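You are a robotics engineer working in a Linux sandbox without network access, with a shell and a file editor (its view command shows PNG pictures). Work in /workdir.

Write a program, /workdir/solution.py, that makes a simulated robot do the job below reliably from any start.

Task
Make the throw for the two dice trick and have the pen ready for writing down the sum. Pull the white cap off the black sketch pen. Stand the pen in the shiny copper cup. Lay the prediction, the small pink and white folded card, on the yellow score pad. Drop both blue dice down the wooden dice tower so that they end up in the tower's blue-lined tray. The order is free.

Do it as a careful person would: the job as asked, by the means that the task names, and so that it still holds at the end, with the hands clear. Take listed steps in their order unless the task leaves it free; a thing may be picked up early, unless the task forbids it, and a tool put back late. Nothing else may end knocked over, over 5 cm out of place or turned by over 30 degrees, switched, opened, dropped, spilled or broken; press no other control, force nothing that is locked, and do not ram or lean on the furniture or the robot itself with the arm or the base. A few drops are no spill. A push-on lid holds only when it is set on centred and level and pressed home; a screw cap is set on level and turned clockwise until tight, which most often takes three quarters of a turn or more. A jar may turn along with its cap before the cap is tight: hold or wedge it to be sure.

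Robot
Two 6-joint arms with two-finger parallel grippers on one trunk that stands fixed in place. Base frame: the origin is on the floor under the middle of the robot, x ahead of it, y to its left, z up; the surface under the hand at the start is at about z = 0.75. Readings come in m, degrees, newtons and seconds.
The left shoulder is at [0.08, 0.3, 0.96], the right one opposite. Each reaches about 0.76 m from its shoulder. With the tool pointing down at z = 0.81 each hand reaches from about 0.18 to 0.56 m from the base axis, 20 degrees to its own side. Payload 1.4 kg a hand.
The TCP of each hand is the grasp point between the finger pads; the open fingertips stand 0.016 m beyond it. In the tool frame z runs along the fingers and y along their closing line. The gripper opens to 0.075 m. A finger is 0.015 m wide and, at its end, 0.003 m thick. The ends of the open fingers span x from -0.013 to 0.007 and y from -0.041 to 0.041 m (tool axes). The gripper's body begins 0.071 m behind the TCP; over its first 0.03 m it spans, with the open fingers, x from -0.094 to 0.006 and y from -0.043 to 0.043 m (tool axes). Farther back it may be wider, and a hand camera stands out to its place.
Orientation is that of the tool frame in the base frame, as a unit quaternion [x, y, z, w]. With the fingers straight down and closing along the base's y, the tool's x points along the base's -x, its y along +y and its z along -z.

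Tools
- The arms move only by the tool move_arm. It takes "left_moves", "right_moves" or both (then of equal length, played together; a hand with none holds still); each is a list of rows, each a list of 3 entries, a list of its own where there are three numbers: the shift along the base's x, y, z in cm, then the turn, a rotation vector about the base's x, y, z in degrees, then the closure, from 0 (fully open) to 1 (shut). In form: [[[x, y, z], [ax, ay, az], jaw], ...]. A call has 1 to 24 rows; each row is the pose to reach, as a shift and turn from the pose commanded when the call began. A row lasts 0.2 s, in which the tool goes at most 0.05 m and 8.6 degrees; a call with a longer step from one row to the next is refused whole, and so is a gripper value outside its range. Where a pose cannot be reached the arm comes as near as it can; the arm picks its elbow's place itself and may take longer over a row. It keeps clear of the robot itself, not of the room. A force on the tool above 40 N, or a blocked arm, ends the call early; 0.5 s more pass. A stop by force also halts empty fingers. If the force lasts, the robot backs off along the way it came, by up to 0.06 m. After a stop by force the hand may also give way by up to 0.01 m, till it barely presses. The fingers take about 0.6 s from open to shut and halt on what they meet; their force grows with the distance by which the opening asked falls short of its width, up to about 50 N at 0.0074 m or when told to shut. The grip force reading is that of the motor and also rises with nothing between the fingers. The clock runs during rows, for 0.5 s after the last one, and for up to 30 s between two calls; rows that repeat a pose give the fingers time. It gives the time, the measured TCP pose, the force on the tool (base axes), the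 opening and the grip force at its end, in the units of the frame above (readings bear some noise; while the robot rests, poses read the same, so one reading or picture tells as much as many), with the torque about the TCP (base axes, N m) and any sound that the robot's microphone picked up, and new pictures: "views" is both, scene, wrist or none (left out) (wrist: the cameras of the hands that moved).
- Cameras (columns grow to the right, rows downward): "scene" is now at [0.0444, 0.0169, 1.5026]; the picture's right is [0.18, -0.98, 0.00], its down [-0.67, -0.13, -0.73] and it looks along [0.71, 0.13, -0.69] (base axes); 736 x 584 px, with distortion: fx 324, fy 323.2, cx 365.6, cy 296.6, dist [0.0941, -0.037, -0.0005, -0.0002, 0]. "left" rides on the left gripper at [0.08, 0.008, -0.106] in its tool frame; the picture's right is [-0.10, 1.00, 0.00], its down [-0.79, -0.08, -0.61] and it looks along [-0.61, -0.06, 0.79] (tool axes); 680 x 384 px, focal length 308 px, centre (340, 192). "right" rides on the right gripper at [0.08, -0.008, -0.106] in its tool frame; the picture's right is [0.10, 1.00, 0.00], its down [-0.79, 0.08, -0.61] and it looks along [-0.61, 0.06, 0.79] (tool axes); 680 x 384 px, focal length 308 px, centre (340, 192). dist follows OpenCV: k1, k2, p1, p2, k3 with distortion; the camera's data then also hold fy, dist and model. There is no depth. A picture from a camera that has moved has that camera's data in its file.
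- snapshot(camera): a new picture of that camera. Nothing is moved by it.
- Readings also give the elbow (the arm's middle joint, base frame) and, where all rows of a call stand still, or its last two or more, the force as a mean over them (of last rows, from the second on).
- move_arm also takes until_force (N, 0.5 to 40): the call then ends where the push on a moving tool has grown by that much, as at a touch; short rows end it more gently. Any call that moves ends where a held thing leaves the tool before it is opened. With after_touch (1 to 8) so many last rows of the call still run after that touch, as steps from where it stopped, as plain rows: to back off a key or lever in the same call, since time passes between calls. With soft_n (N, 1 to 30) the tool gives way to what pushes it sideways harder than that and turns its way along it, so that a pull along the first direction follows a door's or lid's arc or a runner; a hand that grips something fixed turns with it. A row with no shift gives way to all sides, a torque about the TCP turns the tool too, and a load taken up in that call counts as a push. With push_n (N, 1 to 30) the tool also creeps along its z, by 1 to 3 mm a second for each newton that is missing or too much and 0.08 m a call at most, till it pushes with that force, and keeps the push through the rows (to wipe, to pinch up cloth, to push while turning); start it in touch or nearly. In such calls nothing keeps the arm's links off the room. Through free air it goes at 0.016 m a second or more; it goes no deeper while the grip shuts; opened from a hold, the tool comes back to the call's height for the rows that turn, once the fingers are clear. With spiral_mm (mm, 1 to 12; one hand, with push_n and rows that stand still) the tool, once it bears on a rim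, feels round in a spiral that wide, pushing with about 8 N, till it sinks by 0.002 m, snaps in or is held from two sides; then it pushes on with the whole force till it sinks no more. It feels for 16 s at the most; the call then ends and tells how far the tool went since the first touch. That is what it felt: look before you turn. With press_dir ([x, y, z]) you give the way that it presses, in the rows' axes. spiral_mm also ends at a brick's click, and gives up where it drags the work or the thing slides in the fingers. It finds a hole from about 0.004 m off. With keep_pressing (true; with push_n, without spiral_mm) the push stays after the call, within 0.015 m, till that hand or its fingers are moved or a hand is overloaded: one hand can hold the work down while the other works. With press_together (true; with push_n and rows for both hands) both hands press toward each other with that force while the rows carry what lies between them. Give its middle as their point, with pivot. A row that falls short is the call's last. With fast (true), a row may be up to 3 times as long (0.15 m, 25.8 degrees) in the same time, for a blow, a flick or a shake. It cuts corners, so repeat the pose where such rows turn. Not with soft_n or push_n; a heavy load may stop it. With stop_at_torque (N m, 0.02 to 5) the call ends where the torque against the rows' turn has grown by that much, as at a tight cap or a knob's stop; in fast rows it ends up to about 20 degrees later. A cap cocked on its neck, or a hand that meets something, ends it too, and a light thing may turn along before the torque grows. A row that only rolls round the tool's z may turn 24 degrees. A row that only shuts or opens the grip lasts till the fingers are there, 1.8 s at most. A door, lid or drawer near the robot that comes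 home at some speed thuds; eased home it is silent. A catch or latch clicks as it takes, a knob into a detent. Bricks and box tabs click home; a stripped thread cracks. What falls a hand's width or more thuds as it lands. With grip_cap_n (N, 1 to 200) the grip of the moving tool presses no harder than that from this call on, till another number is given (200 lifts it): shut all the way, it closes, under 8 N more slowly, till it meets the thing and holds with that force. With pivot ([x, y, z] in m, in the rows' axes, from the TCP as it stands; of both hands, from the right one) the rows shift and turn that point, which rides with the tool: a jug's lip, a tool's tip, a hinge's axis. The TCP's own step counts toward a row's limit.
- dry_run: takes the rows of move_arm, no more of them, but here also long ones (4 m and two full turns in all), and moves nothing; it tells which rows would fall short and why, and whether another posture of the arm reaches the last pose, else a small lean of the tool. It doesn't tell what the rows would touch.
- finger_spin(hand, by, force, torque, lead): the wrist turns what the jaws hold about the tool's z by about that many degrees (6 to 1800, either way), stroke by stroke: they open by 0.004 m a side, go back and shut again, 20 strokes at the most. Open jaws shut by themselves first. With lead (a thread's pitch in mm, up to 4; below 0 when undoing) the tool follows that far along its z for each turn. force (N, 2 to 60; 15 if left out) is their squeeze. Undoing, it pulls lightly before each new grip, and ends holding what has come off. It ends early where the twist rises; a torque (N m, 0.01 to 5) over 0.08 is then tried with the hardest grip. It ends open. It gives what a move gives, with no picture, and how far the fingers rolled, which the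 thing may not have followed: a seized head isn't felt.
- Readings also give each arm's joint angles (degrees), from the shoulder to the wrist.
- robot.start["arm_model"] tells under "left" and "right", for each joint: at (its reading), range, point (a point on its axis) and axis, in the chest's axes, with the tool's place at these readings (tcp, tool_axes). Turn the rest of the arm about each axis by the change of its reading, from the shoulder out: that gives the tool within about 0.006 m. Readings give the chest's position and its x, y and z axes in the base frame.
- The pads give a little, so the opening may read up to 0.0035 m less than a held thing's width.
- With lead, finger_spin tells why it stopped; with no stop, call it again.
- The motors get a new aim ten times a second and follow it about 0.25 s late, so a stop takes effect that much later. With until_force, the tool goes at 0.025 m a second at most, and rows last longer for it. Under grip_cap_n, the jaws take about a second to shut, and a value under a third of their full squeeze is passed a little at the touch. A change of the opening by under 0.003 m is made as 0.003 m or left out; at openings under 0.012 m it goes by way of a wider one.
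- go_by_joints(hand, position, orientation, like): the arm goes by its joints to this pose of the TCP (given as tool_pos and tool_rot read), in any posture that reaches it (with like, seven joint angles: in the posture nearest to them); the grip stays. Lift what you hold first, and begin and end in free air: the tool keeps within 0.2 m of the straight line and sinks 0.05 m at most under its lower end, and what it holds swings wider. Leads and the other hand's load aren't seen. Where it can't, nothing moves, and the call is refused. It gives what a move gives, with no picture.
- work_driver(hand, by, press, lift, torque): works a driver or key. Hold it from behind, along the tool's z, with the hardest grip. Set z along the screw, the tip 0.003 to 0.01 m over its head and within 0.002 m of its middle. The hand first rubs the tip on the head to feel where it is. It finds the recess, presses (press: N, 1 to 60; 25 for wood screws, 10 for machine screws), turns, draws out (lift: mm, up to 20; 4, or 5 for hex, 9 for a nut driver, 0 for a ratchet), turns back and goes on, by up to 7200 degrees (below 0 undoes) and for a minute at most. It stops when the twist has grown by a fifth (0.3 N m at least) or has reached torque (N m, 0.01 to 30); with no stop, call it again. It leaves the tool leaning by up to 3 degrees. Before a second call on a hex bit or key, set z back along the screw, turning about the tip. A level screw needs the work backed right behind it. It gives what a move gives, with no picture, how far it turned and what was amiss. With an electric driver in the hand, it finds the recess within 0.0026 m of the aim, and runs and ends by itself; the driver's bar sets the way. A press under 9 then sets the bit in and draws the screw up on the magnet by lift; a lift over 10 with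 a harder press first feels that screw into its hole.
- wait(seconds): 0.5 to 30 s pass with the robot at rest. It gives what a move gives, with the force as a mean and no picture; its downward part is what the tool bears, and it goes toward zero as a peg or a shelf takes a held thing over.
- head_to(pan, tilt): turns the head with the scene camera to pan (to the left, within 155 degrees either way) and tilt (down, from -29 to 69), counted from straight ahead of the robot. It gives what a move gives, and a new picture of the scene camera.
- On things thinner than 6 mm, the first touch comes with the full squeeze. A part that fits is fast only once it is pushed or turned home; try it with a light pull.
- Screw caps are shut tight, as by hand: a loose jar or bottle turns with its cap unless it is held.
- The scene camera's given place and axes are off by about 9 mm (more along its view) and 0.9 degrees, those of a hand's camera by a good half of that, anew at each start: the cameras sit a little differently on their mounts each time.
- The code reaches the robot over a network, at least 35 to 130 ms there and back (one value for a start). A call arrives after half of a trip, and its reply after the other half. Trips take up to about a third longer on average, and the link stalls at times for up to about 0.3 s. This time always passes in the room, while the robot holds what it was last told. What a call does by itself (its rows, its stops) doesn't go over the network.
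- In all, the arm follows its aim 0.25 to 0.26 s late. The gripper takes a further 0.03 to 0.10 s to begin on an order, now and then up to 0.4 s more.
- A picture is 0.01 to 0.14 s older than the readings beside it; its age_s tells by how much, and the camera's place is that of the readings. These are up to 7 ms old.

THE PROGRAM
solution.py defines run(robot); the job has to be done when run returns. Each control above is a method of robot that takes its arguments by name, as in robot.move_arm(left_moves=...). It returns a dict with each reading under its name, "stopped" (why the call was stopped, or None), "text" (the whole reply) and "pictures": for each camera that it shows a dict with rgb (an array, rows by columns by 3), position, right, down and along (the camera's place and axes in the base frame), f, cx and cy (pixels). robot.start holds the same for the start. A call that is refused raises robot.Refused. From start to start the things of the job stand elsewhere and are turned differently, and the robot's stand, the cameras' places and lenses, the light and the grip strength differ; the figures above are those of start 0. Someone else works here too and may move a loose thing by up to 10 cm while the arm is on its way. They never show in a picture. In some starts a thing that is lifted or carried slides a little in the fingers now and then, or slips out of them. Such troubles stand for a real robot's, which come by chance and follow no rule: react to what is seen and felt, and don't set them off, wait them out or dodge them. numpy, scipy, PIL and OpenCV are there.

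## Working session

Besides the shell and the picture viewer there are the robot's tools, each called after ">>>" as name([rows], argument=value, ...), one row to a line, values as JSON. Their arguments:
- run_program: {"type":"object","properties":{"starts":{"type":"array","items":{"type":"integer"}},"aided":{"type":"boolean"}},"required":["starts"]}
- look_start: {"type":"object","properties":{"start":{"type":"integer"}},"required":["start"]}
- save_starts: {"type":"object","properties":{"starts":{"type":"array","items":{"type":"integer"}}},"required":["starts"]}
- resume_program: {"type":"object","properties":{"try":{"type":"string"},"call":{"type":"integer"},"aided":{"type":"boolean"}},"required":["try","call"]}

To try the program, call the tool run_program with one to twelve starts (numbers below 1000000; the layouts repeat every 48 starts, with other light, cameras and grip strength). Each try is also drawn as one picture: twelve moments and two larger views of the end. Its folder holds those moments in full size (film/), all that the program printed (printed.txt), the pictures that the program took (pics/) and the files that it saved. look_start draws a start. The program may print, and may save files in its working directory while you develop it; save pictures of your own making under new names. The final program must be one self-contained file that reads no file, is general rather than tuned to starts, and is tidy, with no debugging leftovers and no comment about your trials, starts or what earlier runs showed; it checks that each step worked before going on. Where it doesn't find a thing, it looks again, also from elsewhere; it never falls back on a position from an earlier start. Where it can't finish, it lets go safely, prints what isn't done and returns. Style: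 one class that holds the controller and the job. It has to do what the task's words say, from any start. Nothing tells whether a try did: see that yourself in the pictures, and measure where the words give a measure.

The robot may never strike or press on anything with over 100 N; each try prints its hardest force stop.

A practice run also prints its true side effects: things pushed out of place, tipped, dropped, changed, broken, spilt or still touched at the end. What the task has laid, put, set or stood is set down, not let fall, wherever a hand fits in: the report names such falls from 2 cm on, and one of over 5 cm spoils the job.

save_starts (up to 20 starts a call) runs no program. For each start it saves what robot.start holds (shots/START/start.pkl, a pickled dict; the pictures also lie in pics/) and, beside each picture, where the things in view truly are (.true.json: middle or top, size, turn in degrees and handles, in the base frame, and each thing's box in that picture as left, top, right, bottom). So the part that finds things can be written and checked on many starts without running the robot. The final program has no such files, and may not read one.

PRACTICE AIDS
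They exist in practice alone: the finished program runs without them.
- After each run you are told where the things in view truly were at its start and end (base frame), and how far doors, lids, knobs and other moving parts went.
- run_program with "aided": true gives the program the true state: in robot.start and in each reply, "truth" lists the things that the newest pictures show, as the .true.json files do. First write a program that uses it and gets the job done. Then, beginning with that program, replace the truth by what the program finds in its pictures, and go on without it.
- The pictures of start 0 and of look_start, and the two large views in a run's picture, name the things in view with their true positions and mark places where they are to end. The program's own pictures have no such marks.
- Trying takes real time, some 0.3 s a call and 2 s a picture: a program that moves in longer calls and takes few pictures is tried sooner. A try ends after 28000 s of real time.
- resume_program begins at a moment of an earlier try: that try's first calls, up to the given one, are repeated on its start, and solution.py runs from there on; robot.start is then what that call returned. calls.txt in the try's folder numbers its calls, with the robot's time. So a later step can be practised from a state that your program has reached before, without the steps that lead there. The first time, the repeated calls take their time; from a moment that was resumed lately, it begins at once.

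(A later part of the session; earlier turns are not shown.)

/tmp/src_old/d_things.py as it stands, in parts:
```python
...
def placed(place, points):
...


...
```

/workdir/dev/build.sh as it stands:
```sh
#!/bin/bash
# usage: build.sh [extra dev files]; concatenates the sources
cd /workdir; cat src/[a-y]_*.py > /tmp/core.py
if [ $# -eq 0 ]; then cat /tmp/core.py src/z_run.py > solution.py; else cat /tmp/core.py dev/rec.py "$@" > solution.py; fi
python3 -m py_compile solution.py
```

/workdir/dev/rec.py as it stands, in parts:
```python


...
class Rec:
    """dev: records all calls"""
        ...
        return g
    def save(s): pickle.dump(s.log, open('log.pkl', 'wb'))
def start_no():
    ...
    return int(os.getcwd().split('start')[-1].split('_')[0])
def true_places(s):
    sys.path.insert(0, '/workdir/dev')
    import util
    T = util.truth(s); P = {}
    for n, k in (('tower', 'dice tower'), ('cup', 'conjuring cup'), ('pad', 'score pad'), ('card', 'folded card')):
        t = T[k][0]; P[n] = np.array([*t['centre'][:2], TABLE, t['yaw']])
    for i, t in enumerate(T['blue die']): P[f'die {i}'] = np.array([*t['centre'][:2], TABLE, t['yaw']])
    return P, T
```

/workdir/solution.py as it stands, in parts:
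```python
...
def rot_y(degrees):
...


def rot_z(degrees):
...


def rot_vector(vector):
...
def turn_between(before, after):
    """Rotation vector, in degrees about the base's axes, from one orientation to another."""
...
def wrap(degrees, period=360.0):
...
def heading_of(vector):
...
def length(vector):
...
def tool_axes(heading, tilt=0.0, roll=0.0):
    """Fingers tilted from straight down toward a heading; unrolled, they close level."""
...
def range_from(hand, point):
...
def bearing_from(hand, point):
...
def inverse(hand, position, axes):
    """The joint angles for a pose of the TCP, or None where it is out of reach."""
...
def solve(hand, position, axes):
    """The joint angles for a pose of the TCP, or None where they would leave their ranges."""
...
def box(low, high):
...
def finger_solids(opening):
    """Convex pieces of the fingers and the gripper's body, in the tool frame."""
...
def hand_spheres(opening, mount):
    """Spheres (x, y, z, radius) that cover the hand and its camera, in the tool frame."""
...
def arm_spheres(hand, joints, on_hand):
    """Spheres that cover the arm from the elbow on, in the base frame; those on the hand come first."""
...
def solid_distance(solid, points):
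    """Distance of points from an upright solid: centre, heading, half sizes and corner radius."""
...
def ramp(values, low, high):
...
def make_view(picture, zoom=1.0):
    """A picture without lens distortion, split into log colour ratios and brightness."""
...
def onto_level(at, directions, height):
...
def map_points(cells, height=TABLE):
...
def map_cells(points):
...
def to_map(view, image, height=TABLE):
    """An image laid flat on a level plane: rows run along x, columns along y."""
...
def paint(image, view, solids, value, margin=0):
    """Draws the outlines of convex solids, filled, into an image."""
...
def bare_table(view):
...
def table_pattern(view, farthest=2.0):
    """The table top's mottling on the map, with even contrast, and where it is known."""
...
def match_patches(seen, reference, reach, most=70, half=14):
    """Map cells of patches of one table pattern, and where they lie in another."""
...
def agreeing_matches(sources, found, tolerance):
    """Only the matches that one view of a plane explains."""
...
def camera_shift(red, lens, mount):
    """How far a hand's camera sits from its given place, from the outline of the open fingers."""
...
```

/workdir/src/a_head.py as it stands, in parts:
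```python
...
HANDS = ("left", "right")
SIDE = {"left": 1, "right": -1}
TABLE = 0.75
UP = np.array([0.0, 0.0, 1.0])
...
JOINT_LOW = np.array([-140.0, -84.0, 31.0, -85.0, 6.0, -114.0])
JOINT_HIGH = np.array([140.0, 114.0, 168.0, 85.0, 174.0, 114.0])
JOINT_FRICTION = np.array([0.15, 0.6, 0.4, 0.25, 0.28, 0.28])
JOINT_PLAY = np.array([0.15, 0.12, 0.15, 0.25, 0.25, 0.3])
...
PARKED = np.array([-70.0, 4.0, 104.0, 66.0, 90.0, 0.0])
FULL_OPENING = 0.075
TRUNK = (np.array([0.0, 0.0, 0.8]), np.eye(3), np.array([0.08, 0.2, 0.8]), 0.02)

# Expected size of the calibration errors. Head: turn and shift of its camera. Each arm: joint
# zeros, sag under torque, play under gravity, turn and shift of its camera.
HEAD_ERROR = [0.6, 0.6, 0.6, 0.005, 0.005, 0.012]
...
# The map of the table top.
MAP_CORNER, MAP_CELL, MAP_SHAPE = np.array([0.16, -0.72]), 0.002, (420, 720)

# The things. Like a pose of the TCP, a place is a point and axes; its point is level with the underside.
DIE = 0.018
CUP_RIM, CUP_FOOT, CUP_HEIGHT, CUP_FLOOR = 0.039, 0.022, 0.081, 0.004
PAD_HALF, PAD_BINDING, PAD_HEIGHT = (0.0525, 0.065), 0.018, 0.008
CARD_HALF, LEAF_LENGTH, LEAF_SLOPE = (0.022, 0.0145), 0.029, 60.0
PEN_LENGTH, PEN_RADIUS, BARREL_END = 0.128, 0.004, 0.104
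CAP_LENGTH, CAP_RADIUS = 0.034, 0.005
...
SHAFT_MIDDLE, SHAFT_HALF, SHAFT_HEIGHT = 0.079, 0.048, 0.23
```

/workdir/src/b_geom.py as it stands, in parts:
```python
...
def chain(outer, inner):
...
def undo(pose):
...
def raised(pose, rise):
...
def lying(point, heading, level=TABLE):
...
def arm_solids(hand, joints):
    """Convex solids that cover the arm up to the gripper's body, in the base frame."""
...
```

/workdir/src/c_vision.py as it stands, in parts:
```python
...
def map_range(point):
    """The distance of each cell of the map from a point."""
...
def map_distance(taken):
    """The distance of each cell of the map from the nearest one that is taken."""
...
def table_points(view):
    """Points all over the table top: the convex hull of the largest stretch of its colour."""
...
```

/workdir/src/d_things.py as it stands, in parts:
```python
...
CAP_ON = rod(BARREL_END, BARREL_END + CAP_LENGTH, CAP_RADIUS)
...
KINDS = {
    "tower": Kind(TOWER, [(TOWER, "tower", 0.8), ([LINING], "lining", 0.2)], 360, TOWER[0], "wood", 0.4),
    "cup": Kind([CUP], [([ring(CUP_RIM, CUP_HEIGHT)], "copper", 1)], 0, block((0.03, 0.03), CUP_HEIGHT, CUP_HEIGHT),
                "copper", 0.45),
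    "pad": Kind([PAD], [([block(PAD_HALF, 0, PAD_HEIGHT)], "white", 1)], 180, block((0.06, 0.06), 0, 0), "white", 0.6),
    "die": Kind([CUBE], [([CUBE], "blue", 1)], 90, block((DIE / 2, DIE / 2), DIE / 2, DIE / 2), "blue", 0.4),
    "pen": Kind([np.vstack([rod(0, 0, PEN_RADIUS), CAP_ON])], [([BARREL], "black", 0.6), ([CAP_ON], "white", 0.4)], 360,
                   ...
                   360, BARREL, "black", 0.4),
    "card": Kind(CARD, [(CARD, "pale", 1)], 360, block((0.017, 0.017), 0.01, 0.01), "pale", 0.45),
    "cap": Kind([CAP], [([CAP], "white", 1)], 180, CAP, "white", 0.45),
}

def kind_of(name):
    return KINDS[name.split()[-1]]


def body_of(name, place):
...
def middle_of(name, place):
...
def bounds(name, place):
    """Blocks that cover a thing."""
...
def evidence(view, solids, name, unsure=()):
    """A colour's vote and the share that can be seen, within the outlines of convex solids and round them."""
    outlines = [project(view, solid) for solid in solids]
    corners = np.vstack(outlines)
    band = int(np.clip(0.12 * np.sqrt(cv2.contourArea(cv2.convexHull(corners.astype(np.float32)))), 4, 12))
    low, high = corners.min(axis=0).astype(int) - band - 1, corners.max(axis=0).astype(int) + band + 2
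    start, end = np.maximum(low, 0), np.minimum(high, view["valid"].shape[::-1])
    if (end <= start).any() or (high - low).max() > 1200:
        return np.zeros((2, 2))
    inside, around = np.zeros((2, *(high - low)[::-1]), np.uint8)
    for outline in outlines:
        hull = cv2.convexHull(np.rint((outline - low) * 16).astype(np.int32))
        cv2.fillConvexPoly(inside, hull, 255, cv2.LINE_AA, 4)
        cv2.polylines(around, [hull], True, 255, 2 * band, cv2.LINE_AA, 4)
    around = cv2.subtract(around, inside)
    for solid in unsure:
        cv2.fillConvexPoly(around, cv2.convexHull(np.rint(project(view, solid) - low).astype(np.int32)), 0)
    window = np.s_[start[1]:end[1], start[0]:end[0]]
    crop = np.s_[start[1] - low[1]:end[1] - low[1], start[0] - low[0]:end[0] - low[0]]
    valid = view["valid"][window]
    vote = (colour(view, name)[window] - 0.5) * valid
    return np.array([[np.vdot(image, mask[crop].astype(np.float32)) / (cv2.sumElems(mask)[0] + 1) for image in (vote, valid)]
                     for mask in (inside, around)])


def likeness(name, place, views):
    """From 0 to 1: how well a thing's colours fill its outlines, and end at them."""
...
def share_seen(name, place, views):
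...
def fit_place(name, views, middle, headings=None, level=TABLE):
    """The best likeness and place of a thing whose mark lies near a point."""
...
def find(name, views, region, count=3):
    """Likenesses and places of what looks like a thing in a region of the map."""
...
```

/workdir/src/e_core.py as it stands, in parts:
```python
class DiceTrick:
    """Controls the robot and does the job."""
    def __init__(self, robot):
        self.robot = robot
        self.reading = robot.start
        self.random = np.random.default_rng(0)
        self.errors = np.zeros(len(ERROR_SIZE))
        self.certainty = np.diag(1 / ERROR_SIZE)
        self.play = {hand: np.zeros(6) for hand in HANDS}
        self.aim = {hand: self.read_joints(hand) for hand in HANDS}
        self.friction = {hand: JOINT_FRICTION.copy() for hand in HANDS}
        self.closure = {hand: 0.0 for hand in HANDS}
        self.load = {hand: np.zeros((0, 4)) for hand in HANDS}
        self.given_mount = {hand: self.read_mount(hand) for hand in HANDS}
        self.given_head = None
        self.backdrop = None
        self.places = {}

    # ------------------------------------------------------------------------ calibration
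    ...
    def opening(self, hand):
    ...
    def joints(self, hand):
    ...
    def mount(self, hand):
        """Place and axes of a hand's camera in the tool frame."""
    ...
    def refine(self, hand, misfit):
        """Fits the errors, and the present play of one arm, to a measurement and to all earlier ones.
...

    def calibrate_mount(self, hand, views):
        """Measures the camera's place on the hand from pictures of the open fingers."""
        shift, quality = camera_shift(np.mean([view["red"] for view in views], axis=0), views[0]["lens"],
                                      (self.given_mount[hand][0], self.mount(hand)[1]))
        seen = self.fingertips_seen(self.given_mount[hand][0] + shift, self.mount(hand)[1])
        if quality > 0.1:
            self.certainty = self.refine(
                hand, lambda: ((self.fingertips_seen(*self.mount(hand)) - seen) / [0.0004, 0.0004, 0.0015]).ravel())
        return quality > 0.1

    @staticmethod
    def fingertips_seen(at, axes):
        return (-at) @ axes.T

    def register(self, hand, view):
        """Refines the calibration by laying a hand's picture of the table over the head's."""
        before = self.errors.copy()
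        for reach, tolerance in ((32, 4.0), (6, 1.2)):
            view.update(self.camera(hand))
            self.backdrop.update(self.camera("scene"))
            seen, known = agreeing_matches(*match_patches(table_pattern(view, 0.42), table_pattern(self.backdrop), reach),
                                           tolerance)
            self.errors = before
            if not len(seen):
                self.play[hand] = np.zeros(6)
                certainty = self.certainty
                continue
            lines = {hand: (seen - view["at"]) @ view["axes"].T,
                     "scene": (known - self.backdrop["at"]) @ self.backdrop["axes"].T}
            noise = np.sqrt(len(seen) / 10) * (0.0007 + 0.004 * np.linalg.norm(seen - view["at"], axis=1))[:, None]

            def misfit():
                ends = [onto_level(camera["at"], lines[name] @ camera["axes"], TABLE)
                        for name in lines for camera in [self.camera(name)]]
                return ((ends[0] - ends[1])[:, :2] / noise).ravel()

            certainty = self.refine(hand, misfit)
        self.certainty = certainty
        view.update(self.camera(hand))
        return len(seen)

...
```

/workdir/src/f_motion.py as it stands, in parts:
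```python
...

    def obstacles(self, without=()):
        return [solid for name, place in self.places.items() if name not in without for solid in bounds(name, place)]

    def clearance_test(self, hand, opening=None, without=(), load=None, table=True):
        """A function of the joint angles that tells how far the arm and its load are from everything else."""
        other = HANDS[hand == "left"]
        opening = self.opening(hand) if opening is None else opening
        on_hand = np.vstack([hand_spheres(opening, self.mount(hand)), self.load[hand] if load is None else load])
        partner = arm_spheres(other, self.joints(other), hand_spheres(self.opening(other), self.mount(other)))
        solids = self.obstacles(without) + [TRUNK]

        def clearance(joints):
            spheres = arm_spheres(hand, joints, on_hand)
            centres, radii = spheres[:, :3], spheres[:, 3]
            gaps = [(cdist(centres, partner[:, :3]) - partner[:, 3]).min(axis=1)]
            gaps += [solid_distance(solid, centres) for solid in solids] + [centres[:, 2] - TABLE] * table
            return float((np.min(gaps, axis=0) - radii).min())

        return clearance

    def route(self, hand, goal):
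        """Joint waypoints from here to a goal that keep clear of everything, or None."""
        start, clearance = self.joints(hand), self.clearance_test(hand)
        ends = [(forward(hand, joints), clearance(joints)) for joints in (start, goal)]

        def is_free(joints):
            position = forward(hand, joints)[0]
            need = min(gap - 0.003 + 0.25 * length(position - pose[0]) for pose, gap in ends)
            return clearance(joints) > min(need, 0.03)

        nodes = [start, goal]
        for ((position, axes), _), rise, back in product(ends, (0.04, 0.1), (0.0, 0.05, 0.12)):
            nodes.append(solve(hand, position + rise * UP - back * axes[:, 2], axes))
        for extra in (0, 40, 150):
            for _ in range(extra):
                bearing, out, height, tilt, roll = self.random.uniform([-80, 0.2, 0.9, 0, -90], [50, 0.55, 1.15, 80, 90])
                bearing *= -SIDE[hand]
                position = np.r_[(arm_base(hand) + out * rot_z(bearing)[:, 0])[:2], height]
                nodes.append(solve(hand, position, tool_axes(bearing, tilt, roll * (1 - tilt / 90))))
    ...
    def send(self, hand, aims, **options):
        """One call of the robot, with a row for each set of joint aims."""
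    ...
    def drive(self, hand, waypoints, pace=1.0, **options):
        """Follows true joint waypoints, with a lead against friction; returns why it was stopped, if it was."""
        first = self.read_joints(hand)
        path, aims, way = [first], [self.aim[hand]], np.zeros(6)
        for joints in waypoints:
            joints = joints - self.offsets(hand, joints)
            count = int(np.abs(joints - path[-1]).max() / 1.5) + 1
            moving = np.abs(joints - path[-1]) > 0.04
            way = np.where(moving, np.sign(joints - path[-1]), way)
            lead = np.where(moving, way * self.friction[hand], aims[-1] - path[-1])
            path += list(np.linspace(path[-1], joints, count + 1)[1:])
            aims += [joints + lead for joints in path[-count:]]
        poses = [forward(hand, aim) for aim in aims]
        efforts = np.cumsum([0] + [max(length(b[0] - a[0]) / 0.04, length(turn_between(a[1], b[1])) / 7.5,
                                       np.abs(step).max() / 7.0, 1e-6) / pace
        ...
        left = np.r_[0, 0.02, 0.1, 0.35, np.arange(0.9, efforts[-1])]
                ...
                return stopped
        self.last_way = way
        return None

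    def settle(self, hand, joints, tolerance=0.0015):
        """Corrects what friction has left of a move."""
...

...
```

```bash
cd /workdir; python3 - <<'E'
p='/workdir/src/d_things.py';s=open(p).read()
s=s.replace("np.clip(0.12 * np.sqrt(cv2.contourArea(cv2.convexHull(corners.astype(np.float32)))), 4, 12)","np.clip(0.25 * np.sqrt(cv2.contourArea(cv2.convexHull(corners.astype(np.float32)))), 4, 18)")
s=s.replace('"wood", 0.4)','"wood", 0.45)').replace('"copper", 0.45)','"copper", 0.5)').replace('"white", 0.6)','"white", 0.65)').replace('"blue", 0.4)','"blue", 0.45)').replace('"pale", 0.45)','"pale", 0.58)').replace('"white", 0.45)','"white", 0.55)')
s+='''

# ---------------------------------------------------------------------------- grasps

def pinch(point, heading, tilt, floor=None):
    """The pose of the TCP, in a thing's frame, with the fingertips round a point and `floor` above its underside."""
    axes = tool_axes(heading, tilt)
    position = np.array(point, float) - axes @ (PINCH_IN_AIR if floor is None else PINCH)
    if floor is not None:
        position[2] = floor - (FINGERTIP @ axes.T)[:, 2].min()
    return position, axes


# Costs and grasps. The card is taken by the faces of its raised leaf, the pen with the fingertips on the table.
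TILTS = (0, 15, 30, 42, 52)
DIE_GRASPS = [((wrap(heading, 90) / 20) ** 2 + tilt / 60, pinch((0, 0, DIE / 2), heading, tilt, 0.002))
              for heading in range(0, 360, 15) for tilt in TILTS if heading % 90 != 45]
CARD_GRASPS = [(abs(tilt) / 60, pinch((0, -0.004, 0.018), heading, tilt, 0.007))
               for heading in (0, 180) for tilt in (-30, -15) + TILTS]
PEN_GRASPS = [(tilt / 60, pinch((0.06, 0, PEN_RADIUS), heading, tilt, -0.002)) for heading in (0, 180) for tilt in TILTS]
BUTT_GRASPS = [(abs(tilt - 40) / 20, pinch((0.024, 0, PEN_RADIUS), 0, tilt, -0.002)) for tilt in (35, 40, 48)]
CAP_GRASP = pinch((BARREL_END + 0.021, 0, CAP_RADIUS), 180, 52)
TIP_GRASP = pinch((BARREL_END - 0.012, 0, CAP_RADIUS), 180, 55)
OPENINGS = {"die": 0.05, "card": 0.06, "pen": 0.036, "barrel": 0.036, "cap": 0.03}


def opening_for(name):
    return OPENINGS[name.split()[-1]]


def load_spheres(name, grasp):
    """Spheres that mark out a held thing, in the tool frame."""
    points = np.vstack(kind_of(name).body)
    corners = box(points.min(axis=0), points.max(axis=0))
    centres = placed(undo(grasp), np.vstack([corners, (corners + corners.mean(axis=0)) / 2]))
    return np.c_[centres, np.full(len(centres), 0.001)]
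'''
open(p,'w').write(s)
p='/workdir/src/a_head.py';s=open(p).read()
s=s.replace('''FULL_OPENING = 0.075
''','''FULL_OPENING = 0.075
FINGERTIP = np.array([(0.006, 0.0, 0.0155), (-0.005, 0.0, 0.015)])
PINCH, PINCH_IN_AIR = np.array([0.001, 0.0, 0.01]), np.array([-0.001, 0.0, 0.006])
HOVER = 0.05
''')
s=s.replace('''MAP_CORNER, MAP_CELL, MAP_SHAPE = np.array([0.16, -0.72]), 0.002, (420, 720)
''','''MAP_CORNER, MAP_CELL, MAP_SHAPE = np.array([0.16, -0.72]), 0.002, (420, 720)
CLUTTER_HEIGHT = 0.03
''')
open(p,'w').write(s)

p='/workdir/src/e_core.py';s=open(p).read()
s=s.replace('''        self.load = {hand: np.zeros((0, 4)) for hand in HANDS}
''','').replace('''        self.friction = {hand: JOINT_FRICTION.copy() for hand in HANDS}
''','')
s=s.replace('''        self.given_head = None
        self.backdrop = None
        self.places = {}
''','''        self.given_head = self.backdrop = self.table = None
        self.room = self.clutter = None
        self.places, self.held = {}, {}
        self.doubts = []
        self.capped = True
        self.setbacks = 0
''')
a=s.index('    def calibrate_mount');
s=s[:a]+'''    def calibrate_mount(self, hand, views):
        """Measures the camera's place on the hand from the clearest picture of the open fingers."""
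        given, axes = self.given_mount[hand][0], self.mount(hand)[1]
        shift, quality = max((camera_shift(view["red"], view["lens"], (given, axes)) for view in views), key=lambda fit: fit[1])
        if quality > 0.1:
            seen, noise = axes @ (given + shift), [0.0004, 0.0004, 0.0015]
            self.certainty = self.refine(hand, lambda: (self.mount(hand)[1] @ self.mount(hand)[0] - seen) / noise)

    def register(self, hand, view):
        """Refines the calibration by laying a hand's picture of the table over the head's; tells whether it fits."""
        before = self.errors.copy()
        for reach, tolerance in ((32, 4.0), (6, 1.2)):
            view.update(self.camera(hand))
            self.backdrop.update(self.camera("scene"))
            seen, known = agreeing_matches(*match_patches(table_pattern(view, 0.42), table_pattern(self.backdrop), reach),
                                           tolerance)
            self.errors = before
            if not len(seen):
                continue
            lines = {hand: (seen - view["at"]) @ view["axes"].T,
                     "scene": (known - self.backdrop["at"]) @ self.backdrop["axes"].T}
            noise = np.sqrt(len(seen) / 10) * (0.0007 + 0.004 * np.linalg.norm(seen - view["at"], axis=1))[:, None]

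            def misfit():
                ends = [onto_level(camera["at"], lines[name] @ camera["axes"], TABLE)
                        for name in lines for camera in [self.camera(name)]]
                return ((ends[0] - ends[1])[:, :2] / noise).ravel()

            certainty = self.refine(hand, misfit)
        fits = len(seen) > 0 and length(np.r_[self.certainty @ (self.errors - before), self.play[hand] / JOINT_PLAY]) < 7
        if fits:
            self.certainty = certainty
        else:
            self.errors, self.play[hand] = before, np.zeros(6)
        view.update(self.camera(hand))
        return fits

    def prepare(self):
        """Clears the head's sight of the table and calibrates the cameras and arms against one another."""
        for hand in HANDS:
            self.drive(hand, [solve(hand, np.array([0.27, 0.3 * SIDE[hand], 0.93]), tool_axes(0)), PARKED])
        self.reading = self.robot.head_to(pan=0, tilt=55)
        self.backdrop = make_view(self.reading["pictures"]["scene"], 2)
        self.given_head = self.backdrop["at"], self.backdrop["axes"]
        self.table = table_points(self.backdrop)
        parked, self.reading = self.reading, self.robot.start
        views = {hand: [self.hand_view(hand)] for hand in HANDS}
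        self.reading = parked
        self.survey()
        for hand in HANDS:
            for point in ((0.45, 0.0), (0.65, 0.12 * SIDE[hand])):
                if self.go_to_see(hand, lying(point, 0)[0]):
                    views[hand].append(self.look(hand))
            self.calibrate_mount(hand, views[hand])
        self.backdrop.update(self.camera("scene"))
        self.table = table_points(self.backdrop)

    # ------------------------------------------------------------------------ seeing

    def mask_robot(self, view, own=None):
        """Leaves only that part of a view valid which shows the table, or things in front of it."""
        view["valid"] = paint(np.zeros_like(view["valid"]), view, [self.table], 1)
        for hand in HANDS:
            fingers = [placed(self.pose(hand), solid) for solid in finger_solids(self.opening(hand))]
            paint(view["valid"], view, fingers + ([] if hand == own else arm_solids(hand, self.joints(hand))), 0, 5)
        return view

    def hand_view(self, hand):
        """The latest picture of a hand's camera, with its true pose."""
        view = {**make_view(self.reading["pictures"][hand]), **self.camera(hand)}
        view["registered"] = self.register(hand, self.mask_robot(view, hand))
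        return self.mask_robot(view, hand)

    def look(self, hand):
        self.send(hand, [self.aim[hand]] * 2, views="wrist")
        return self.hand_view(hand)

    def look_ahead(self):
        picture = self.robot.snapshot(camera="scene")["pictures"]["scene"]
        return self.mask_robot({**make_view(picture, 2), **self.camera("scene")})

    def in_hand(self, hand):
        return chain(self.pose(hand), undo(self.held[hand][1]))

    def without_others(self, name, views):
        """The views with every other known thing, but for the flat pad, blanked out."""
        things = {**self.places, **{held[0]: self.in_hand(hand) for hand, held in self.held.items()}}
        solids = [solid for other, place in things.items() if other not in (name, "pad") for solid in body_of(other, place)]
        return [{**view, "valid": paint(view["valid"].copy(), view, solids, 0, 5)} for view in views]

    def note(self, name, place):
        """Keeps a thing's place; what the head saw there is no unknown clutter."""
        self.places[name] = place
        self.backdrop.update(self.camera("scene"))
        shadow = paint(np.zeros_like(self.backdrop["valid"]), self.backdrop, body_of(name, place), 1, 16)
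        self.clutter &= to_map(self.backdrop, shadow) == 0

    def locate(self, name, views):
        """Finds a thing in views, near its last place if it has one; tells whether it did."""
        views, last = self.without_others(name, views), self.places.get(name)
        if last is None:
            fits = find(name, views, WORK_AREA)
        else:
            fits = find(name, views, map_range(middle_of(name, last)) < 0.15, 2)
            fits.append(fit_place(name, views, middle_of(name, last), [heading_of(last[1][:, 0])]))
        fits = [(quality - 0.1 * sum(kind is kind_of(name) and length(point - middle_of(name, place)) < 0.03
                                     for kind, point in self.doubts), place)
                for quality, place in fits if quality > kind_of(name).least]
        if fits:
            self.note(name, max(fits, key=lambda fit: fit[0])[1])
        return bool(fits)

    def survey(self):
        """Finds all things afresh with the arms out of the way; what the head can't see keeps its place."""
        for hand in HANDS:
            self.park(hand)
        view, known, self.places = self.look_ahead(), self.places, {}
        bare, seen = to_map(view, bare_table(view)) > 0.5, to_map(view, view["valid"]) > 0.5
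        taken = cv2.morphologyEx(np.uint8(seen & ~bare), cv2.MORPH_OPEN, np.ones((3, 3))) > 0
        self.room = map_distance(taken | ~seen)
        self.clutter = cv2.morphologyEx(cv2.morphologyEx(np.uint8(taken), cv2.MORPH_CLOSE, np.ones((9, 9))),
                                        cv2.MORPH_OPEN, np.ones((7, 7))) > 0
        for name in ("tower", "cup", "pad", *DICE, *(["pen"] if self.capped else ["barrel", "cap"]), "card"):
            if (not self.locate(name, [view]) and name in known and
                    share_seen(name, known[name], self.without_others(name, [view])) < 0.6):
                self.note(name, known[name])
        return view

    def go_to_see(self, hand, point):
        """Brings a hand's camera to where it has a clear sight of a point, if there is such a place."""
        solids = [solid for solid in self.obstacles() if solid_distance(solid, point[None])[0] > 0]
        options = []
        for swing, tilt, distance in product(range(-75, 76, 25), (-15, 0, 15, 30), (0.26, 0.32, 0.4)):
            heading = bearing_from(hand, point) + swing
            axes = tool_axes(heading, tilt)
            camera = point - distance * axes @ SIGHT
            position = camera - axes @ self.mount(hand)[0]
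            hidden = any(solid_distance(solid, np.linspace(point, camera, 12)[1:]).min() < 0.012 for solid in solids)
            if position[2] > TABLE + CUP_HEIGHT + 0.03:
                glare = max(np.sin(np.radians(heading)), 0) * (tilt + 25) / 30
                options.append((8 * distance + abs(tilt) / 30 + abs(swing) / 90 + glare + 3 * hidden, (position, axes)))
        pose = self.easiest(hand, options, self.clearance_test(hand, roomy=True), 0.0)[1]
        if pose is not None:
            self.travel(hand, pose)
        return pose is not None

    def watch(self, hand, name):
        """Looks with a hand and the head, renews the place of a thing and of any other that has been moved."""
        views = [self.look(hand), self.look_ahead()]
        for other, place in list(self.places.items()):
            clear = self.without_others(other, views)
            if other != name and share_seen(other, place, clear) > 0.5 and likeness(other, place, clear) < 0.35:
                self.locate(other, views)
        if not self.locate(name, views):
            self.doubts.append((kind_of(name), middle_of(name, self.places.pop(name))))
            raise RuntimeError(f"the {name} is not where it was seen")
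        return views

    def need(self, *names):
        """Searches with the hands' cameras for things that the head doesn't find."""
        spots = [(x, y) for y in (0.3, 0.05, -0.2, -0.42, 0.48) for x in (0.4, 0.58, 0.75)]
        for spot in spots:
            missing, hand = [name for name in names if name not in self.places], HANDS[spot[1] < 0]
            if not missing:
                return
            if self.go_to_see(hand, lying(spot, 0)[0]):
                view = self.look(hand)
                for name in missing:
                    self.locate(name, [view])
        for name in names:
            if name not in self.places:
                raise RuntimeError(f"the {name} is nowhere to be seen")
'''
open(p,'w').write(s)

p='/workdir/src/d_things.py';s=open(p).read()
s=s.replace('''def kind_of(name):''','''DICE = ("first die", "second die")
WORK_AREA = map_range(np.array([0.4, 0.0])) < 0.56


def kind_of(name):''').replace("}\n\n\nDICE","}\nDICE")
open(p,'w').write(s)
p='/workdir/src/a_head.py';s=open(p).read()
s=s.replace('HOVER = 0.05\n','SIGHT = np.array([-0.42, 0.0, 0.91])\nHOVER = 0.05\n')
open(p,'w').write(s)

p='/workdir/src/f_motion.py';s=open(p).read()
a=s.index('    def obstacles');b=s.index('    def route')
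s=s[:a]+'''    def obstacles(self, without=()):
        return [solid for name, place in self.places.items() if name not in without for solid in bounds(name, place)]

    def clearance_test(self, hand, opening=None, load=None, without=(), low=False, roomy=False, partner=False):
        """A function of the joint angles that tells how far the arm and its load are from everything else.

        With `low` the fingertips and the load may touch the table; `roomy` keeps an extra distance.
        """
        if load is None:
            load = load_spheres(*self.held[hand]) if hand in self.held else NO_LOAD
        on_hand = np.vstack([hand_spheres(self.opening(hand) if opening is None else opening, self.mount(hand)), load])
        allowed = 0.03 * low * ((np.hypot(on_hand[:, 0], on_hand[:, 2]) < 0.016) | (on_hand[:, 3] < 0.0015))
        solids, clutter = self.obstacles(without) + [TRUNK], map_distance(self.clutter)
        other = HANDS[hand == "left"]
        beside = arm_spheres(other, self.joints(other), hand_spheres(self.opening(other), self.mount(other)))

        def clearance(joints):
            spheres = arm_spheres(hand, joints, on_hand)
            centres, heights = spheres[:, :3], spheres[:, 2] - TABLE
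            gaps = [solid_distance(solid, centres) for solid in solids]
            gaps.append(np.hypot(clutter[map_cells(centres)], np.maximum(heights - CLUTTER_HEIGHT, 0)))
            gaps.append(heights + np.pad(allowed, (0, len(spheres) - len(allowed))))
            if partner:
                gaps.append((cdist(centres, beside[:, :3]) - beside[:, 3]).min(axis=1))
            return float((np.min(gaps, axis=0) - spheres[:, 3]).min()) - 0.02 * roomy

        return clearance

    def easiest(self, hand, options, clearance, rise=HOVER):
        """Of (cost, pose) options, the one that the hand takes most easily from above, with its cost."""
        best = np.inf, None
        varied = [(cost + self.random.uniform(0, 0.4 * self.setbacks), pose) for cost, pose in options]
        for cost, pose in sorted(varied, key=lambda option: option[0]):
            if cost < best[0]:
                best = min(best, (cost + hardship(hand, pose, clearance, rise), pose), key=lambda option: option[0])
        return best

'''+s[b:]
s=s.replace("self.clearance_test(hand)\n        ends","self.clearance_test(hand, partner=True)\n        ends")
s=s.replace("self.friction[hand]","JOINT_FRICTION").replace("        self.last_way = way\n","")
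a=s.index('    def settle')
s=s[:a]+'''    def follow(self, hand, waypoints, pace=1.0):
        if stopped := self.drive(hand, waypoints, pace):
            raise RuntimeError(f"the {hand} arm was stopped: {stopped}")

    def glide(self, hand, pose, pace=0.5, settle=False):
        """Moves the TCP straight to a pose; with `settle`, corrects what friction leaves of the way."""
        position, axes = self.pose(hand)
        turn = turn_between(axes, pose[1])
        shares = np.linspace(0, 1, int(length(pose[0] - position) / 0.015) + 2)[1:]
        waypoints = [inverse(hand, position + share * (pose[0] - position), rot_vector(share * turn) @ axes) for share in shares]
        if any(joints is None for joints in waypoints):
            raise RuntimeError(f"the {hand} arm can't reach")
        self.follow(hand, waypoints, pace)
        for _ in range(2 * settle):
            if length(self.pose(hand)[0] - pose[0]) > 0.0018:
                self.follow(hand, waypoints[-1:], pace)

    def cross(self, hand, goal):
        """Goes to joint angles by a free route."""
        waypoints = self.route(hand, goal)
        if waypoints is None:
            raise RuntimeError(f"the {hand} arm finds no free way")
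        self.play[hand] = np.zeros(6)
        self.follow(hand, waypoints)

    def park(self, hand):
        if np.abs(self.joints(hand) - PARKED).max() > 8:
            self.cross(hand, PARKED)

    def travel(self, hand, pose):
        """Goes to a pose of the TCP; the other arm makes room unless it holds something."""
        other = HANDS[hand == "left"]
        if other not in self.held:
            self.park(other)
        goal = solve(hand, *pose)
        if goal is None:
            raise RuntimeError(f"the {hand} arm can't reach")
        self.cross(hand, goal)

    def grip(self, hand, opening):
        """Opens or shuts the fingers and returns the opening that they reach."""
        self.closure[hand] = float(np.clip(1 - opening / FULL_OPENING, 0, 1))
        self.send(hand, [self.aim[hand]] * 2)
        return self.opening(hand)
'''
open(p,'w').write(s)

p='/workdir/src/d_things.py';s=open(p).read()
s+='''

def hardship(hand, pose, clearance, rise):
    """How awkward it is to come down onto a pose; infinite where it can't be done."""
    postures = []
    for step in {0.0, rise}:
        postures.append(solve(hand, *raised(pose, step)))
        if postures[-1] is None:
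            return np.inf
    gap, slack = min(map(clearance, postures)), np.minimum(postures - JOINT_LOW, JOINT_HIGH - postures).min()
    return np.inf if gap < 0.002 else 3 * ramp(gap, 0.025, 0.0) ** 2 + ramp(slack, 15, 0)
'''
s=s.replace('OPENINGS = {','NO_LOAD = np.zeros((0, 4))\nOPENINGS = {')
open(p,'w').write(s)
E
cat > src/g_skills.py <<'E'

    # ------------------------------------------------------------------------ picking and placing

    def plan_pick(self, name, place, grasps, onward, hands=HANDS):
        """The hand and grasp that take a thing most easily and suit what follows, or None."""
        options = []
        for hand in hands:
            clearance = self.clearance_test(hand, opening_for(name), NO_LOAD, [name], low=True)
            options += [(cost + self.random.uniform(0, 0.4 * self.setbacks) +
                         hardship(hand, chain(place, grasp), clearance, HOVER), hand, grasp) for cost, grasp in grasps]
        lowest, plan = np.inf, None
        for cost, hand, grasp in sorted(options, key=lambda option: option[0]):
            if cost < lowest and (total := cost + onward(hand, grasp)[0]) < lowest:
                lowest, plan = total, (hand, grasp)
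        return plan

    def inspect(self, name):
        """Takes a close look at a thing."""
        point = middle_of(name, self.places[name])
        for hand in sorted(HANDS, key=lambda hand: range_from(hand, point)):
            if self.go_to_see(hand, point):
                self.watch(hand, name)
                return

    def close_on(self, hand, name, pose):
        """Comes down onto a pose, shuts the fingers and checks what they hold."""
        self.glide(hand, raised(pose, 0.012), settle=True)
        self.glide(hand, pose, 0.25)
        least, most = HELD_WIDTHS[name.split()[-1]]
        if not least <= self.grip(hand, 0.0) <= most:
            self.grip(hand, opening_for(name))
            self.glide(hand, raised(pose, HOVER))
            raise RuntimeError(f"the {hand} hand missed the {name}")

    def pick_up(self, name, grasps, hand, grasp):
        planned = chain(self.places[name], grasp)
        self.grip(hand, opening_for(name))
        self.travel(hand, raised(planned, HOVER))
        self.watch(hand, name)
        poses = [(cost, chain(self.places[name], other)) for cost, other in grasps if abs(other[1][2, 2] - grasp[1][2, 2]) < 0.01]
        options = [(cost + turn / 15, pose) for cost, pose in poses
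                   if (turn := length(turn_between(planned[1], pose[1]))) < 25 and length(pose[0] - planned[0]) < 0.025]
        pose = self.easiest(hand, options, self.clearance_test(hand, without=[name], low=True), 0.03)[1]
        if pose is None:
            raise RuntimeError(f"the {name} has been moved")
        self.glide(hand, raised(pose, 0.035))
        self.close_on(hand, name, pose)
        self.held[hand] = name, chain(undo(self.places.pop(name)), pose)
        self.glide(hand, raised(pose, HOVER))

    def plan_put(self, hand, name, grasp, places, without=()):
        """Of (cost, place) options for a held thing, the easiest: its cost and the pose of the TCP."""
        clearance = self.clearance_test(hand, opening_for(name), load_spheres(name, grasp), [name, *without], low=True,
                                        partner=HANDS[hand == "left"] in self.held)
        return self.easiest(hand, [(cost, chain(place, grasp)) for cost, place in places], clearance)

    def release(self, hand, pose, rise=HOVER):
        """Lowers the held thing till the TCP has a pose, lets go of it and backs off upward."""
        name = self.held[hand][0]
        self.glide(hand, raised(pose, 0.012), settle=True)
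        self.glide(hand, pose, 0.25)
        self.places[name] = self.in_hand(hand)
        del self.held[hand]
        self.grip(hand, opening_for(name))
        self.glide(hand, raised(pose, rise))

    def free_places(self, name, near, headings):
        """Costs and places on the bare table for a thing, the nearer to a point the cheaper."""
        size = np.ptp(np.vstack(kind_of(name).body), axis=0).max() / 2
        spots = map_points(np.argwhere((self.room > size + 0.025)[::12, ::12]) * 12)
        spots = sorted(spots, key=lambda spot: length(spot[:2] - near[:2]))[:60]
        return [(12 * length(spot[:2] - near[:2]) + ramp(self.room[map_cells(spot)][0], size + 0.07, size),
                 lying(spot - rot_z(heading) @ kind_of(name).mark.mean(axis=0), heading))
                for spot in spots for heading in headings]

    def set_down(self, hand, places):
        """Sets the held thing down at the easiest of (cost, place) options."""
        pose = self.plan_put(hand, *self.held[hand], places)[1]
        if pose is None:
            raise RuntimeError(f"the {hand} hand finds no room for the {self.held[hand][0]}")
        self.travel(hand, raised(pose, HOVER))
        self.look(hand)
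        self.release(hand, pose)

    def shift(self, name, grasps, headings, is_handy):
        """Moves a thing to a free place from where the job can be done with it."""
        places = []
        for cost, place in sorted(self.free_places(name, np.array([0.4, 0.0]), headings), key=lambda option: option[0])[:150]:
            if len(places) < 12 and is_handy(place):
                places.append((cost, place))
        plan = self.plan_pick(name, self.places[name], grasps, lambda hand, grasp: self.plan_put(hand, name, grasp, places))
        if plan is not None:
            self.pick_up(name, grasps, *plan)
            self.set_down(plan[0], places)
        return plan is not None

    def bring_to(self, hand, target, plan, rise=HOVER):
        """Carries the held thing over a target, which a look from there confirms; returns the pose to release it."""
        for _ in range(4):
            pose, before = plan()[1], middle_of(target, self.places[target])
            if pose is None:
                break
            self.travel(hand, raised(pose, rise))
            self.watch(hand, target)
            moved = middle_of(target, self.places[target]) - before
            if length(moved) < 0.015:
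                return pose[0] + moved, pose[1]
        raise RuntimeError(f"the {hand} hand can't get to the {target}")

    # ------------------------------------------------------------------------ the dice

    def plan_drop(self, hand):
        mouth = placed(self.places["tower"], np.array([0.0, SHAFT_MIDDLE, SHAFT_HEIGHT + 0.02]))
        options = [(abs(swing) / 40 + abs(tilt - 50) / 40, (mouth - axes @ PINCH, axes))
                   for swing, tilt in product((0, -20, 20, -40, 40), range(20, 91, 10))
                   for axes in [tool_axes(bearing_from(hand, mouth) + swing, tilt)]]
        return self.easiest(hand, options, self.clearance_test(hand, 0.04, NO_LOAD), 0.02)

    def rake(self, name):
        """Draws a die that is out of reach nearer, with the shut fingers on its top."""
        top = placed(self.places[name], DIE * UP)
        hand = min(HANDS, key=lambda hand: range_from(hand, top))
        self.grip(hand, 0.0)
        options = [(tilt / 30 + abs(swing) / 20, (top + rot_z(heading) @ RAKE_TIP - axes @ FINGERTIP.mean(axis=0), axes))
                   for swing, tilt, roll in product((0, -15, 15), range(50, 70, 3), (90, -90))
                   for heading in [bearing_from(hand, top) + swing] for axes in [tool_axes(heading, tilt, roll)]]
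        pose = self.easiest(hand, options, self.clearance_test(hand, without=[name], low=True), 0.03)[1]
        if pose is None:
            raise RuntimeError(f"no hand reaches the {name}")
        self.travel(hand, raised(pose, 0.03))
        self.watch(hand, name)
        moved = placed(self.places[name], DIE * UP) - top
        if length(moved) > 0.015:
            raise RuntimeError(f"the {name} has been moved")
        start = pose[0] + moved, pose[1]
        end = start[0] - 0.07 * rot_z(heading_of(pose[1][:, 2]))[:, 0], pose[1]
        self.glide(hand, raised(start, 0.018), settle=True)
        for station in (start, end, raised(end, 0.04)):
            self.glide(hand, station, 0.25)

    def throw_die(self):
        self.need("tower")
        if not any(name in self.places for name in DICE):
            self.need(DICE[0])
        name = min((name for name in DICE if name in self.places), key=lambda name: self.places[name][0][0])
        self.inspect(name)
        drops = {hand: self.plan_drop(hand) for hand in HANDS}

        def plan(place):
            return self.plan_pick(name, place, DIE_GRASPS, lambda hand, _: drops[hand])

        if (found := plan(self.places[name])) is None:
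            if not self.shift(name, DIE_GRASPS, range(0, 360, 30), plan):
                self.rake(name)
            return
        hand = found[0]
        self.pick_up(name, DIE_GRASPS, *found)
        self.glide(hand, self.bring_to(hand, "tower", lambda: self.plan_drop(hand), 0.02), settle=True)
        del self.held[hand]
        self.grip(hand, 0.04)
        self.robot.wait(seconds=1.5)

    # ------------------------------------------------------------------------ the card

    def plan_laying(self, hand, grasp):
        pad = self.places["pad"][0]
        inward = rot_z(bearing_from(hand, pad))[:, 0]
        level, leaf = TABLE + PAD_HEIGHT + 0.002, grasp[0][1] + CARD_HALF[1]
        places = [(60 * short, lying(pad - short * inward + leaf * rot_z(heading)[:, 1], heading, level))
                  for short in (0.0, 0.01, 0.02) for heading in range(0, 360, 15)]
        return self.plan_put(hand, "card", grasp, places, ["pad"])

    def lay_card(self):
        self.need("pad", "card")
        self.inspect("card")

        def plan(place):
            return self.plan_pick("card", place, CARD_GRASPS, self.plan_laying)

        if (found := plan(self.places["card"])) is None:
            if not self.shift("card", CARD_GRASPS, range(0, 360, 45), plan):
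                raise RuntimeError("no hand can take the card")
            return
        hand = found[0]
        self.pick_up("card", CARD_GRASPS, *found)
        self.release(hand, self.bring_to(hand, "pad", lambda: self.plan_laying(hand, self.held[hand][1])))

    # ------------------------------------------------------------------------ the pen

    def plan_meeting(self, name, grasp):
        """Where the right hand best holds the pen out to the left one: the cost and the pose of its TCP."""
        clearance = self.clearance_test("left", opening_for(name), NO_LOAD, [name])
        pulled = CAP_GRASP[0] + [PULL, 0, 0], CAP_GRASP[1]
        options = []
        for x, y, height, heading in product((0.33, 0.37, 0.41), (-0.08, -0.03), (0.05, 0.085, 0.12), (90, 70, 110)):
            place = lying((x, y), heading, TABLE + height)
            cost = 20 * height + abs(heading - 90) / 40 + 10 * abs(x - 0.37) + ramp(self.room[map_cells(place[0])][0], 0.08, 0)
            cost += sum(hardship("left", chain(place, other), clearance, 0.04) for other in (pulled, TIP_GRASP))
            options.append((cost, chain(place, grasp)))
        return self.easiest("right", options, self.clearance_test("right", 0.01, load_spheres(name, grasp), [name]), 0.04)

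    def take_from_right(self, name, grasp):
        """The left hand grips a part of the pen that the right one holds out."""
        self.grip("left", opening_for(name))
        self.travel("left", raised(chain(self.in_hand("right"), grasp), 0.04))
        self.look("left")
        self.look_ahead()
        pose = chain(self.in_hand("right"), grasp)
        self.close_on("left", name, pose)
        return pose

    def pull_cap(self, home):
        pose, along = self.take_from_right("cap", CAP_GRASP), self.in_hand("right")[1][:, 0]
        cap = CAP_GRASP[0] - [BARREL_END + CAP_LENGTH / 2, 0, 0], CAP_GRASP[1]
        self.held["left"] = "cap", cap
        self.glide("left", (pose[0] + PULL * along, pose[1]), 0.2)
        self.capped = False
        self.held["right"] = "barrel", self.held["right"][1]
        self.set_down("left", [(cost, raised(place, 0.004)) for cost, place in self.free_places("cap", home, range(0, 360, 20))])

    def plan_standing(self, grasp):
        floor = placed(self.places["cup"], (CUP_FLOOR + 0.008) * UP)
        options = [(abs(lean) / 10, chain((floor - CAP_RADIUS * axes[:, 2], axes), grasp))
                   for heading, lean in product(range(0, 360, 20), (0, 8, -8)) for axes in [rot_z(heading) @ rot_y(lean - 90)]]
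        return self.easiest("left", options, self.clearance_test("left", 0.02, NO_LOAD), CUP_HEIGHT + 0.015)

    def stand_pen(self):
        name = "pen" if self.capped else "barrel"
        self.need("cup", name)
        self.inspect(name)
        home = placed(self.places[name], CAP_ON.mean(axis=0))

        def plan(place):
            return self.plan_pick(name, place, BUTT_GRASPS, lambda *_: (0.0, None), ["right"])

        if (found := plan(self.places[name])) is None:
            if not self.shift(name, PEN_GRASPS, (90, 60), plan):
                raise RuntimeError("no hand can take the pen")
            return
        self.pick_up(name, BUTT_GRASPS, *found)
        pose = self.plan_meeting(*self.held["right"])[1]
        if pose is None:
            raise RuntimeError("the hands have no room to meet")
        self.travel("right", pose)
        self.look("right")
        if self.capped:
            self.pull_cap(home)
        self.take_from_right("barrel", TIP_GRASP)
        self.held = {"left": ("barrel", TIP_GRASP)}
        self.grip("right", opening_for("barrel"))
        self.glide("right", raised(self.pose("right"), 0.04))
        rise = CUP_HEIGHT + 0.015
        self.release("left", self.bring_to("left", "cup", lambda: self.plan_standing(TIP_GRASP), rise), rise)
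E
python3 - <<'E'
p='/workdir/src/d_things.py';s=open(p).read()
s=s.replace('''

def opening_for''','''HELD_WIDTHS = {"die": (0.012, 0.027), "card": (-1.0, 0.004), "pen": (0.003, 0.011), "barrel": (0.003, 0.011),
               "cap": (0.004, 0.013)}
RAKE_TIP = np.array([0.012, 0.0, -0.005])
PULL = 0.07


def opening_for''').replace('0.03}\nHELD','0.03}\nHELD')
open(p,'w').write(s)
E
cat > dev/exp6.py <<'E'
def run(robot):
    robot = Rec(robot); LOGF = open('dev.txt', 'w')
    d = DiceTrick(robot); instrument(d, robot, LOGF)
    try:
        d.prepare()
        for f in (d.throw_die, d.throw_die, d.lay_card, d.stand_pen):
            d.survey()
            try: f()
            except RuntimeError as e:
                print('TROUBLE', e); LOGF.write(f'TROUBLE {e}\n')
                if d.held: break
        else: d.survey()
    finally:
        robot.save(); LOGF.close()
E
cat >> dev/rec.py <<'E'
def instrument(d, robot, F):
    """dev: traces methods, and keeps the calibrated views"""
    import functools
    depth = [0]; robot.views = []
    def short(x):
        if isinstance(x, dict) and 'lens' in x: return f"view{x.get('call')}" + ('' if x.get('registered', True) else '(UNREG)')
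        if isinstance(x, tuple) and len(x) == 2 and isinstance(x[1], np.ndarray) and x[1].shape == (3, 3):
            z = x[1][:, 2]
            return f"{(x[0]*1e3).round().astype(int).tolist()}" + (f"h{heading_of(x[1][:, 0]):.0f}" if z[2] > .99 else f"h{heading_of(x[1][:, 1])-90:.0f}t{np.degrees(np.arccos(np.clip(-z[2], -1, 1))):.0f}")
        if isinstance(x, (list, tuple)): return '[' + ','.join(map(short, x)) + ']' if len(x) < 4 else f'[{len(x)}]'
        if isinstance(x, np.ndarray): return str(x.round(3).tolist())
        if isinstance(x, float): return f'{x:.4g}'
        return '' if callable(x) or isinstance(x, range) else str(x)
    def wrapm(n):
        f = getattr(d, n)
        @functools.wraps(f)
        def g(*a, **k):
            c0 = len(robot.log); t0 = time.process_time(); depth[0] += 1
            if n in BIG: F.write(' '*depth[0] + f"> {n} {' '.join(map(short, a))} #{c0}\n")
            try: r = f(*a, **k)
            finally: depth[0] -= 1
            ex = ''
            if n in ('hand_view', 'look_ahead'):
                r['call'] = len(robot.log)-1 if d.reading is not robot.start else 0
                robot.views.append(dict(call=r['call'], cam=a[0] if a else 'scene', at=r['at'], axes=r['axes'], valid=np.packbits(r['valid'] > 0), places=dict(d.places), held=dict(d.held), poses={h: d.pose(h) for h in HANDS}))
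                if n == 'look_ahead': return r
                ex = f"play {d.play[a[0]].round(1).tolist()}"
            if n == 'locate': ex = (short(d.places[a[0]]) if a[0] in d.places else '-') + (f" q={likeness(a[0], d.places[a[0]], d.without_others(a[0], a[1])):.2f}" if a[0] in d.places else '')
            if n in ('glide', 'travel'): ex = f"err {((d.pose(a[0])[0]-a[1][0])*1e3).round(1).tolist()} F {d.reading[a[0]+'_force']}"
            if n not in BIG: F.write(' '*depth[0] + f" {n} {' '.join(map(short, a))} -> {short(r) if r is not None else ''} {ex} #{len(robot.log)-1} {time.process_time()-t0:.1f}s\n"); F.flush()
            return r
        setattr(d, n, g)
    BIG = [n for n in 'survey inspect pick_up close_on release set_down shift bring_to rake throw_die lay_card stand_pen pull_cap take_from_right clear_up need'.split() if hasattr(d, n)]
    for n in BIG + [n for n in 'hand_view look_ahead locate glide travel grip plan_pick plan_meeting count_dice refit_held card_is_laid pen_is_stood holds'.split() if hasattr(d, n)]: wrapm(n)
E
sed -i "s/    def save(s): pickle.dump(s.log, open('log.pkl', 'wb'))/    def save(s): pickle.dump(s.log, open('log.pkl', 'wb')); pickle.dump(s.__dict__.get('views'), open('views.pkl', 'wb'))/" dev/rec.py
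python3 - <<'E'
p='/workdir/dev/rec.py';s=open(p).read()
a=s.index('def true_places');b=s.index('def instrument');open(p,'w').write(s[:a]+s[b:])
E
dev/build.sh dev/exp6.py; python3 -m pyflakes solution.py 2>/dev/null | head; df -h /workdir | tail -1
```

```text
/dev/vda        252G  2.4G   79G   3% /
```

>>> run_program(starts=[3], aided=true)

```text
start 3: the program ran to its end; ended at 235 s after 92 calls; force stops 0; side effects: none; picture: runs/014_start3/film.png
truly, at the start (base frame, m): black sketch pen middle [0.395, 0.094, 0.755], turned -85.0 degrees; copper cup top [0.444, 0.274, 0.754], turned -100.0 degrees; folded card middle [0.53, 0.216, 0.75], turned -170.0 degrees; score pad middle [0.664, 0.194, 0.754], turned 114.0 degrees; blue die middle [0.427, -0.042, 0.759], turned -93.0 degrees; dice tower middle [0.546, -0.247, 0.865], turned -133.0 degrees; blue die middle [0.56, 0.069, 0.759], turned -114.0 degrees; conjuring cup middle [0.444, 0.274, 0.79], turned -100.0 degrees; folded card leaf middle [0.529, 0.223, 0.764], turned to 0.3 degrees (shut -50.0, open 120.0); pen cap middle [0.39, 0.151, 0.755], turned -85.0 degrees; paper drawer middle [0.479, -0.55, 0.643], slid to 0.0 (shut 0.0, open 0.3); dice drawer middle [0.479, 0.55, 0.643], slid to 0.0 (shut 0.0, open 0.3); white die middle [0.585, 0.645, 0.758], turned -40.0 degrees
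truly, at the end (base frame, m): black sketch pen middle [0.395, 0.094, 0.755], turned -85.0 degrees; copper cup top [0.444, 0.274, 0.754], turned -100.0 degrees; folded card middle [0.45, 0.198, 0.75], turned 156.0 degrees; score pad middle [0.664, 0.194, 0.754], turned 114.0 degrees; blue die middle [0.57, -0.231, 0.765], turned -124.0 degrees; dice tower middle [0.546, -0.247, 0.865], turned -133.0 degrees; blue die middle [0.463, -0.215, 0.765], turned 91.0 degrees; dice tray middle [0.395, 0.735, 0.769], turned -88.0 degrees; conjuring cup middle [0.444, 0.274, 0.79], turned -100.0 degrees
truly, parts that move: folded card leaf turns from -50 (shut) to 120 (open) degrees: 0.3 at the start, -0.8 to 0.3 on the way, -0.8 at the end; paper drawer slides from 0 (shut) to 300 (open) mm: 0 at the start, 0 to 0 on the way, 0 at the end; dice drawer slides from 0 (shut) to 300 (open) mm: 0 at the start, 0 to 0 on the way, 0 at the end; card box tongue turns from 0 (shut) to 95 (open) degrees: -7 at the start, -7 to -7 on the way, -7 at the end; card box flap turns from 0 (shut) to 90 (open) degrees: 37 at the start, 37 to 37 on the way, 37 at the end
TROUBLE the pen is not where it was seen
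```

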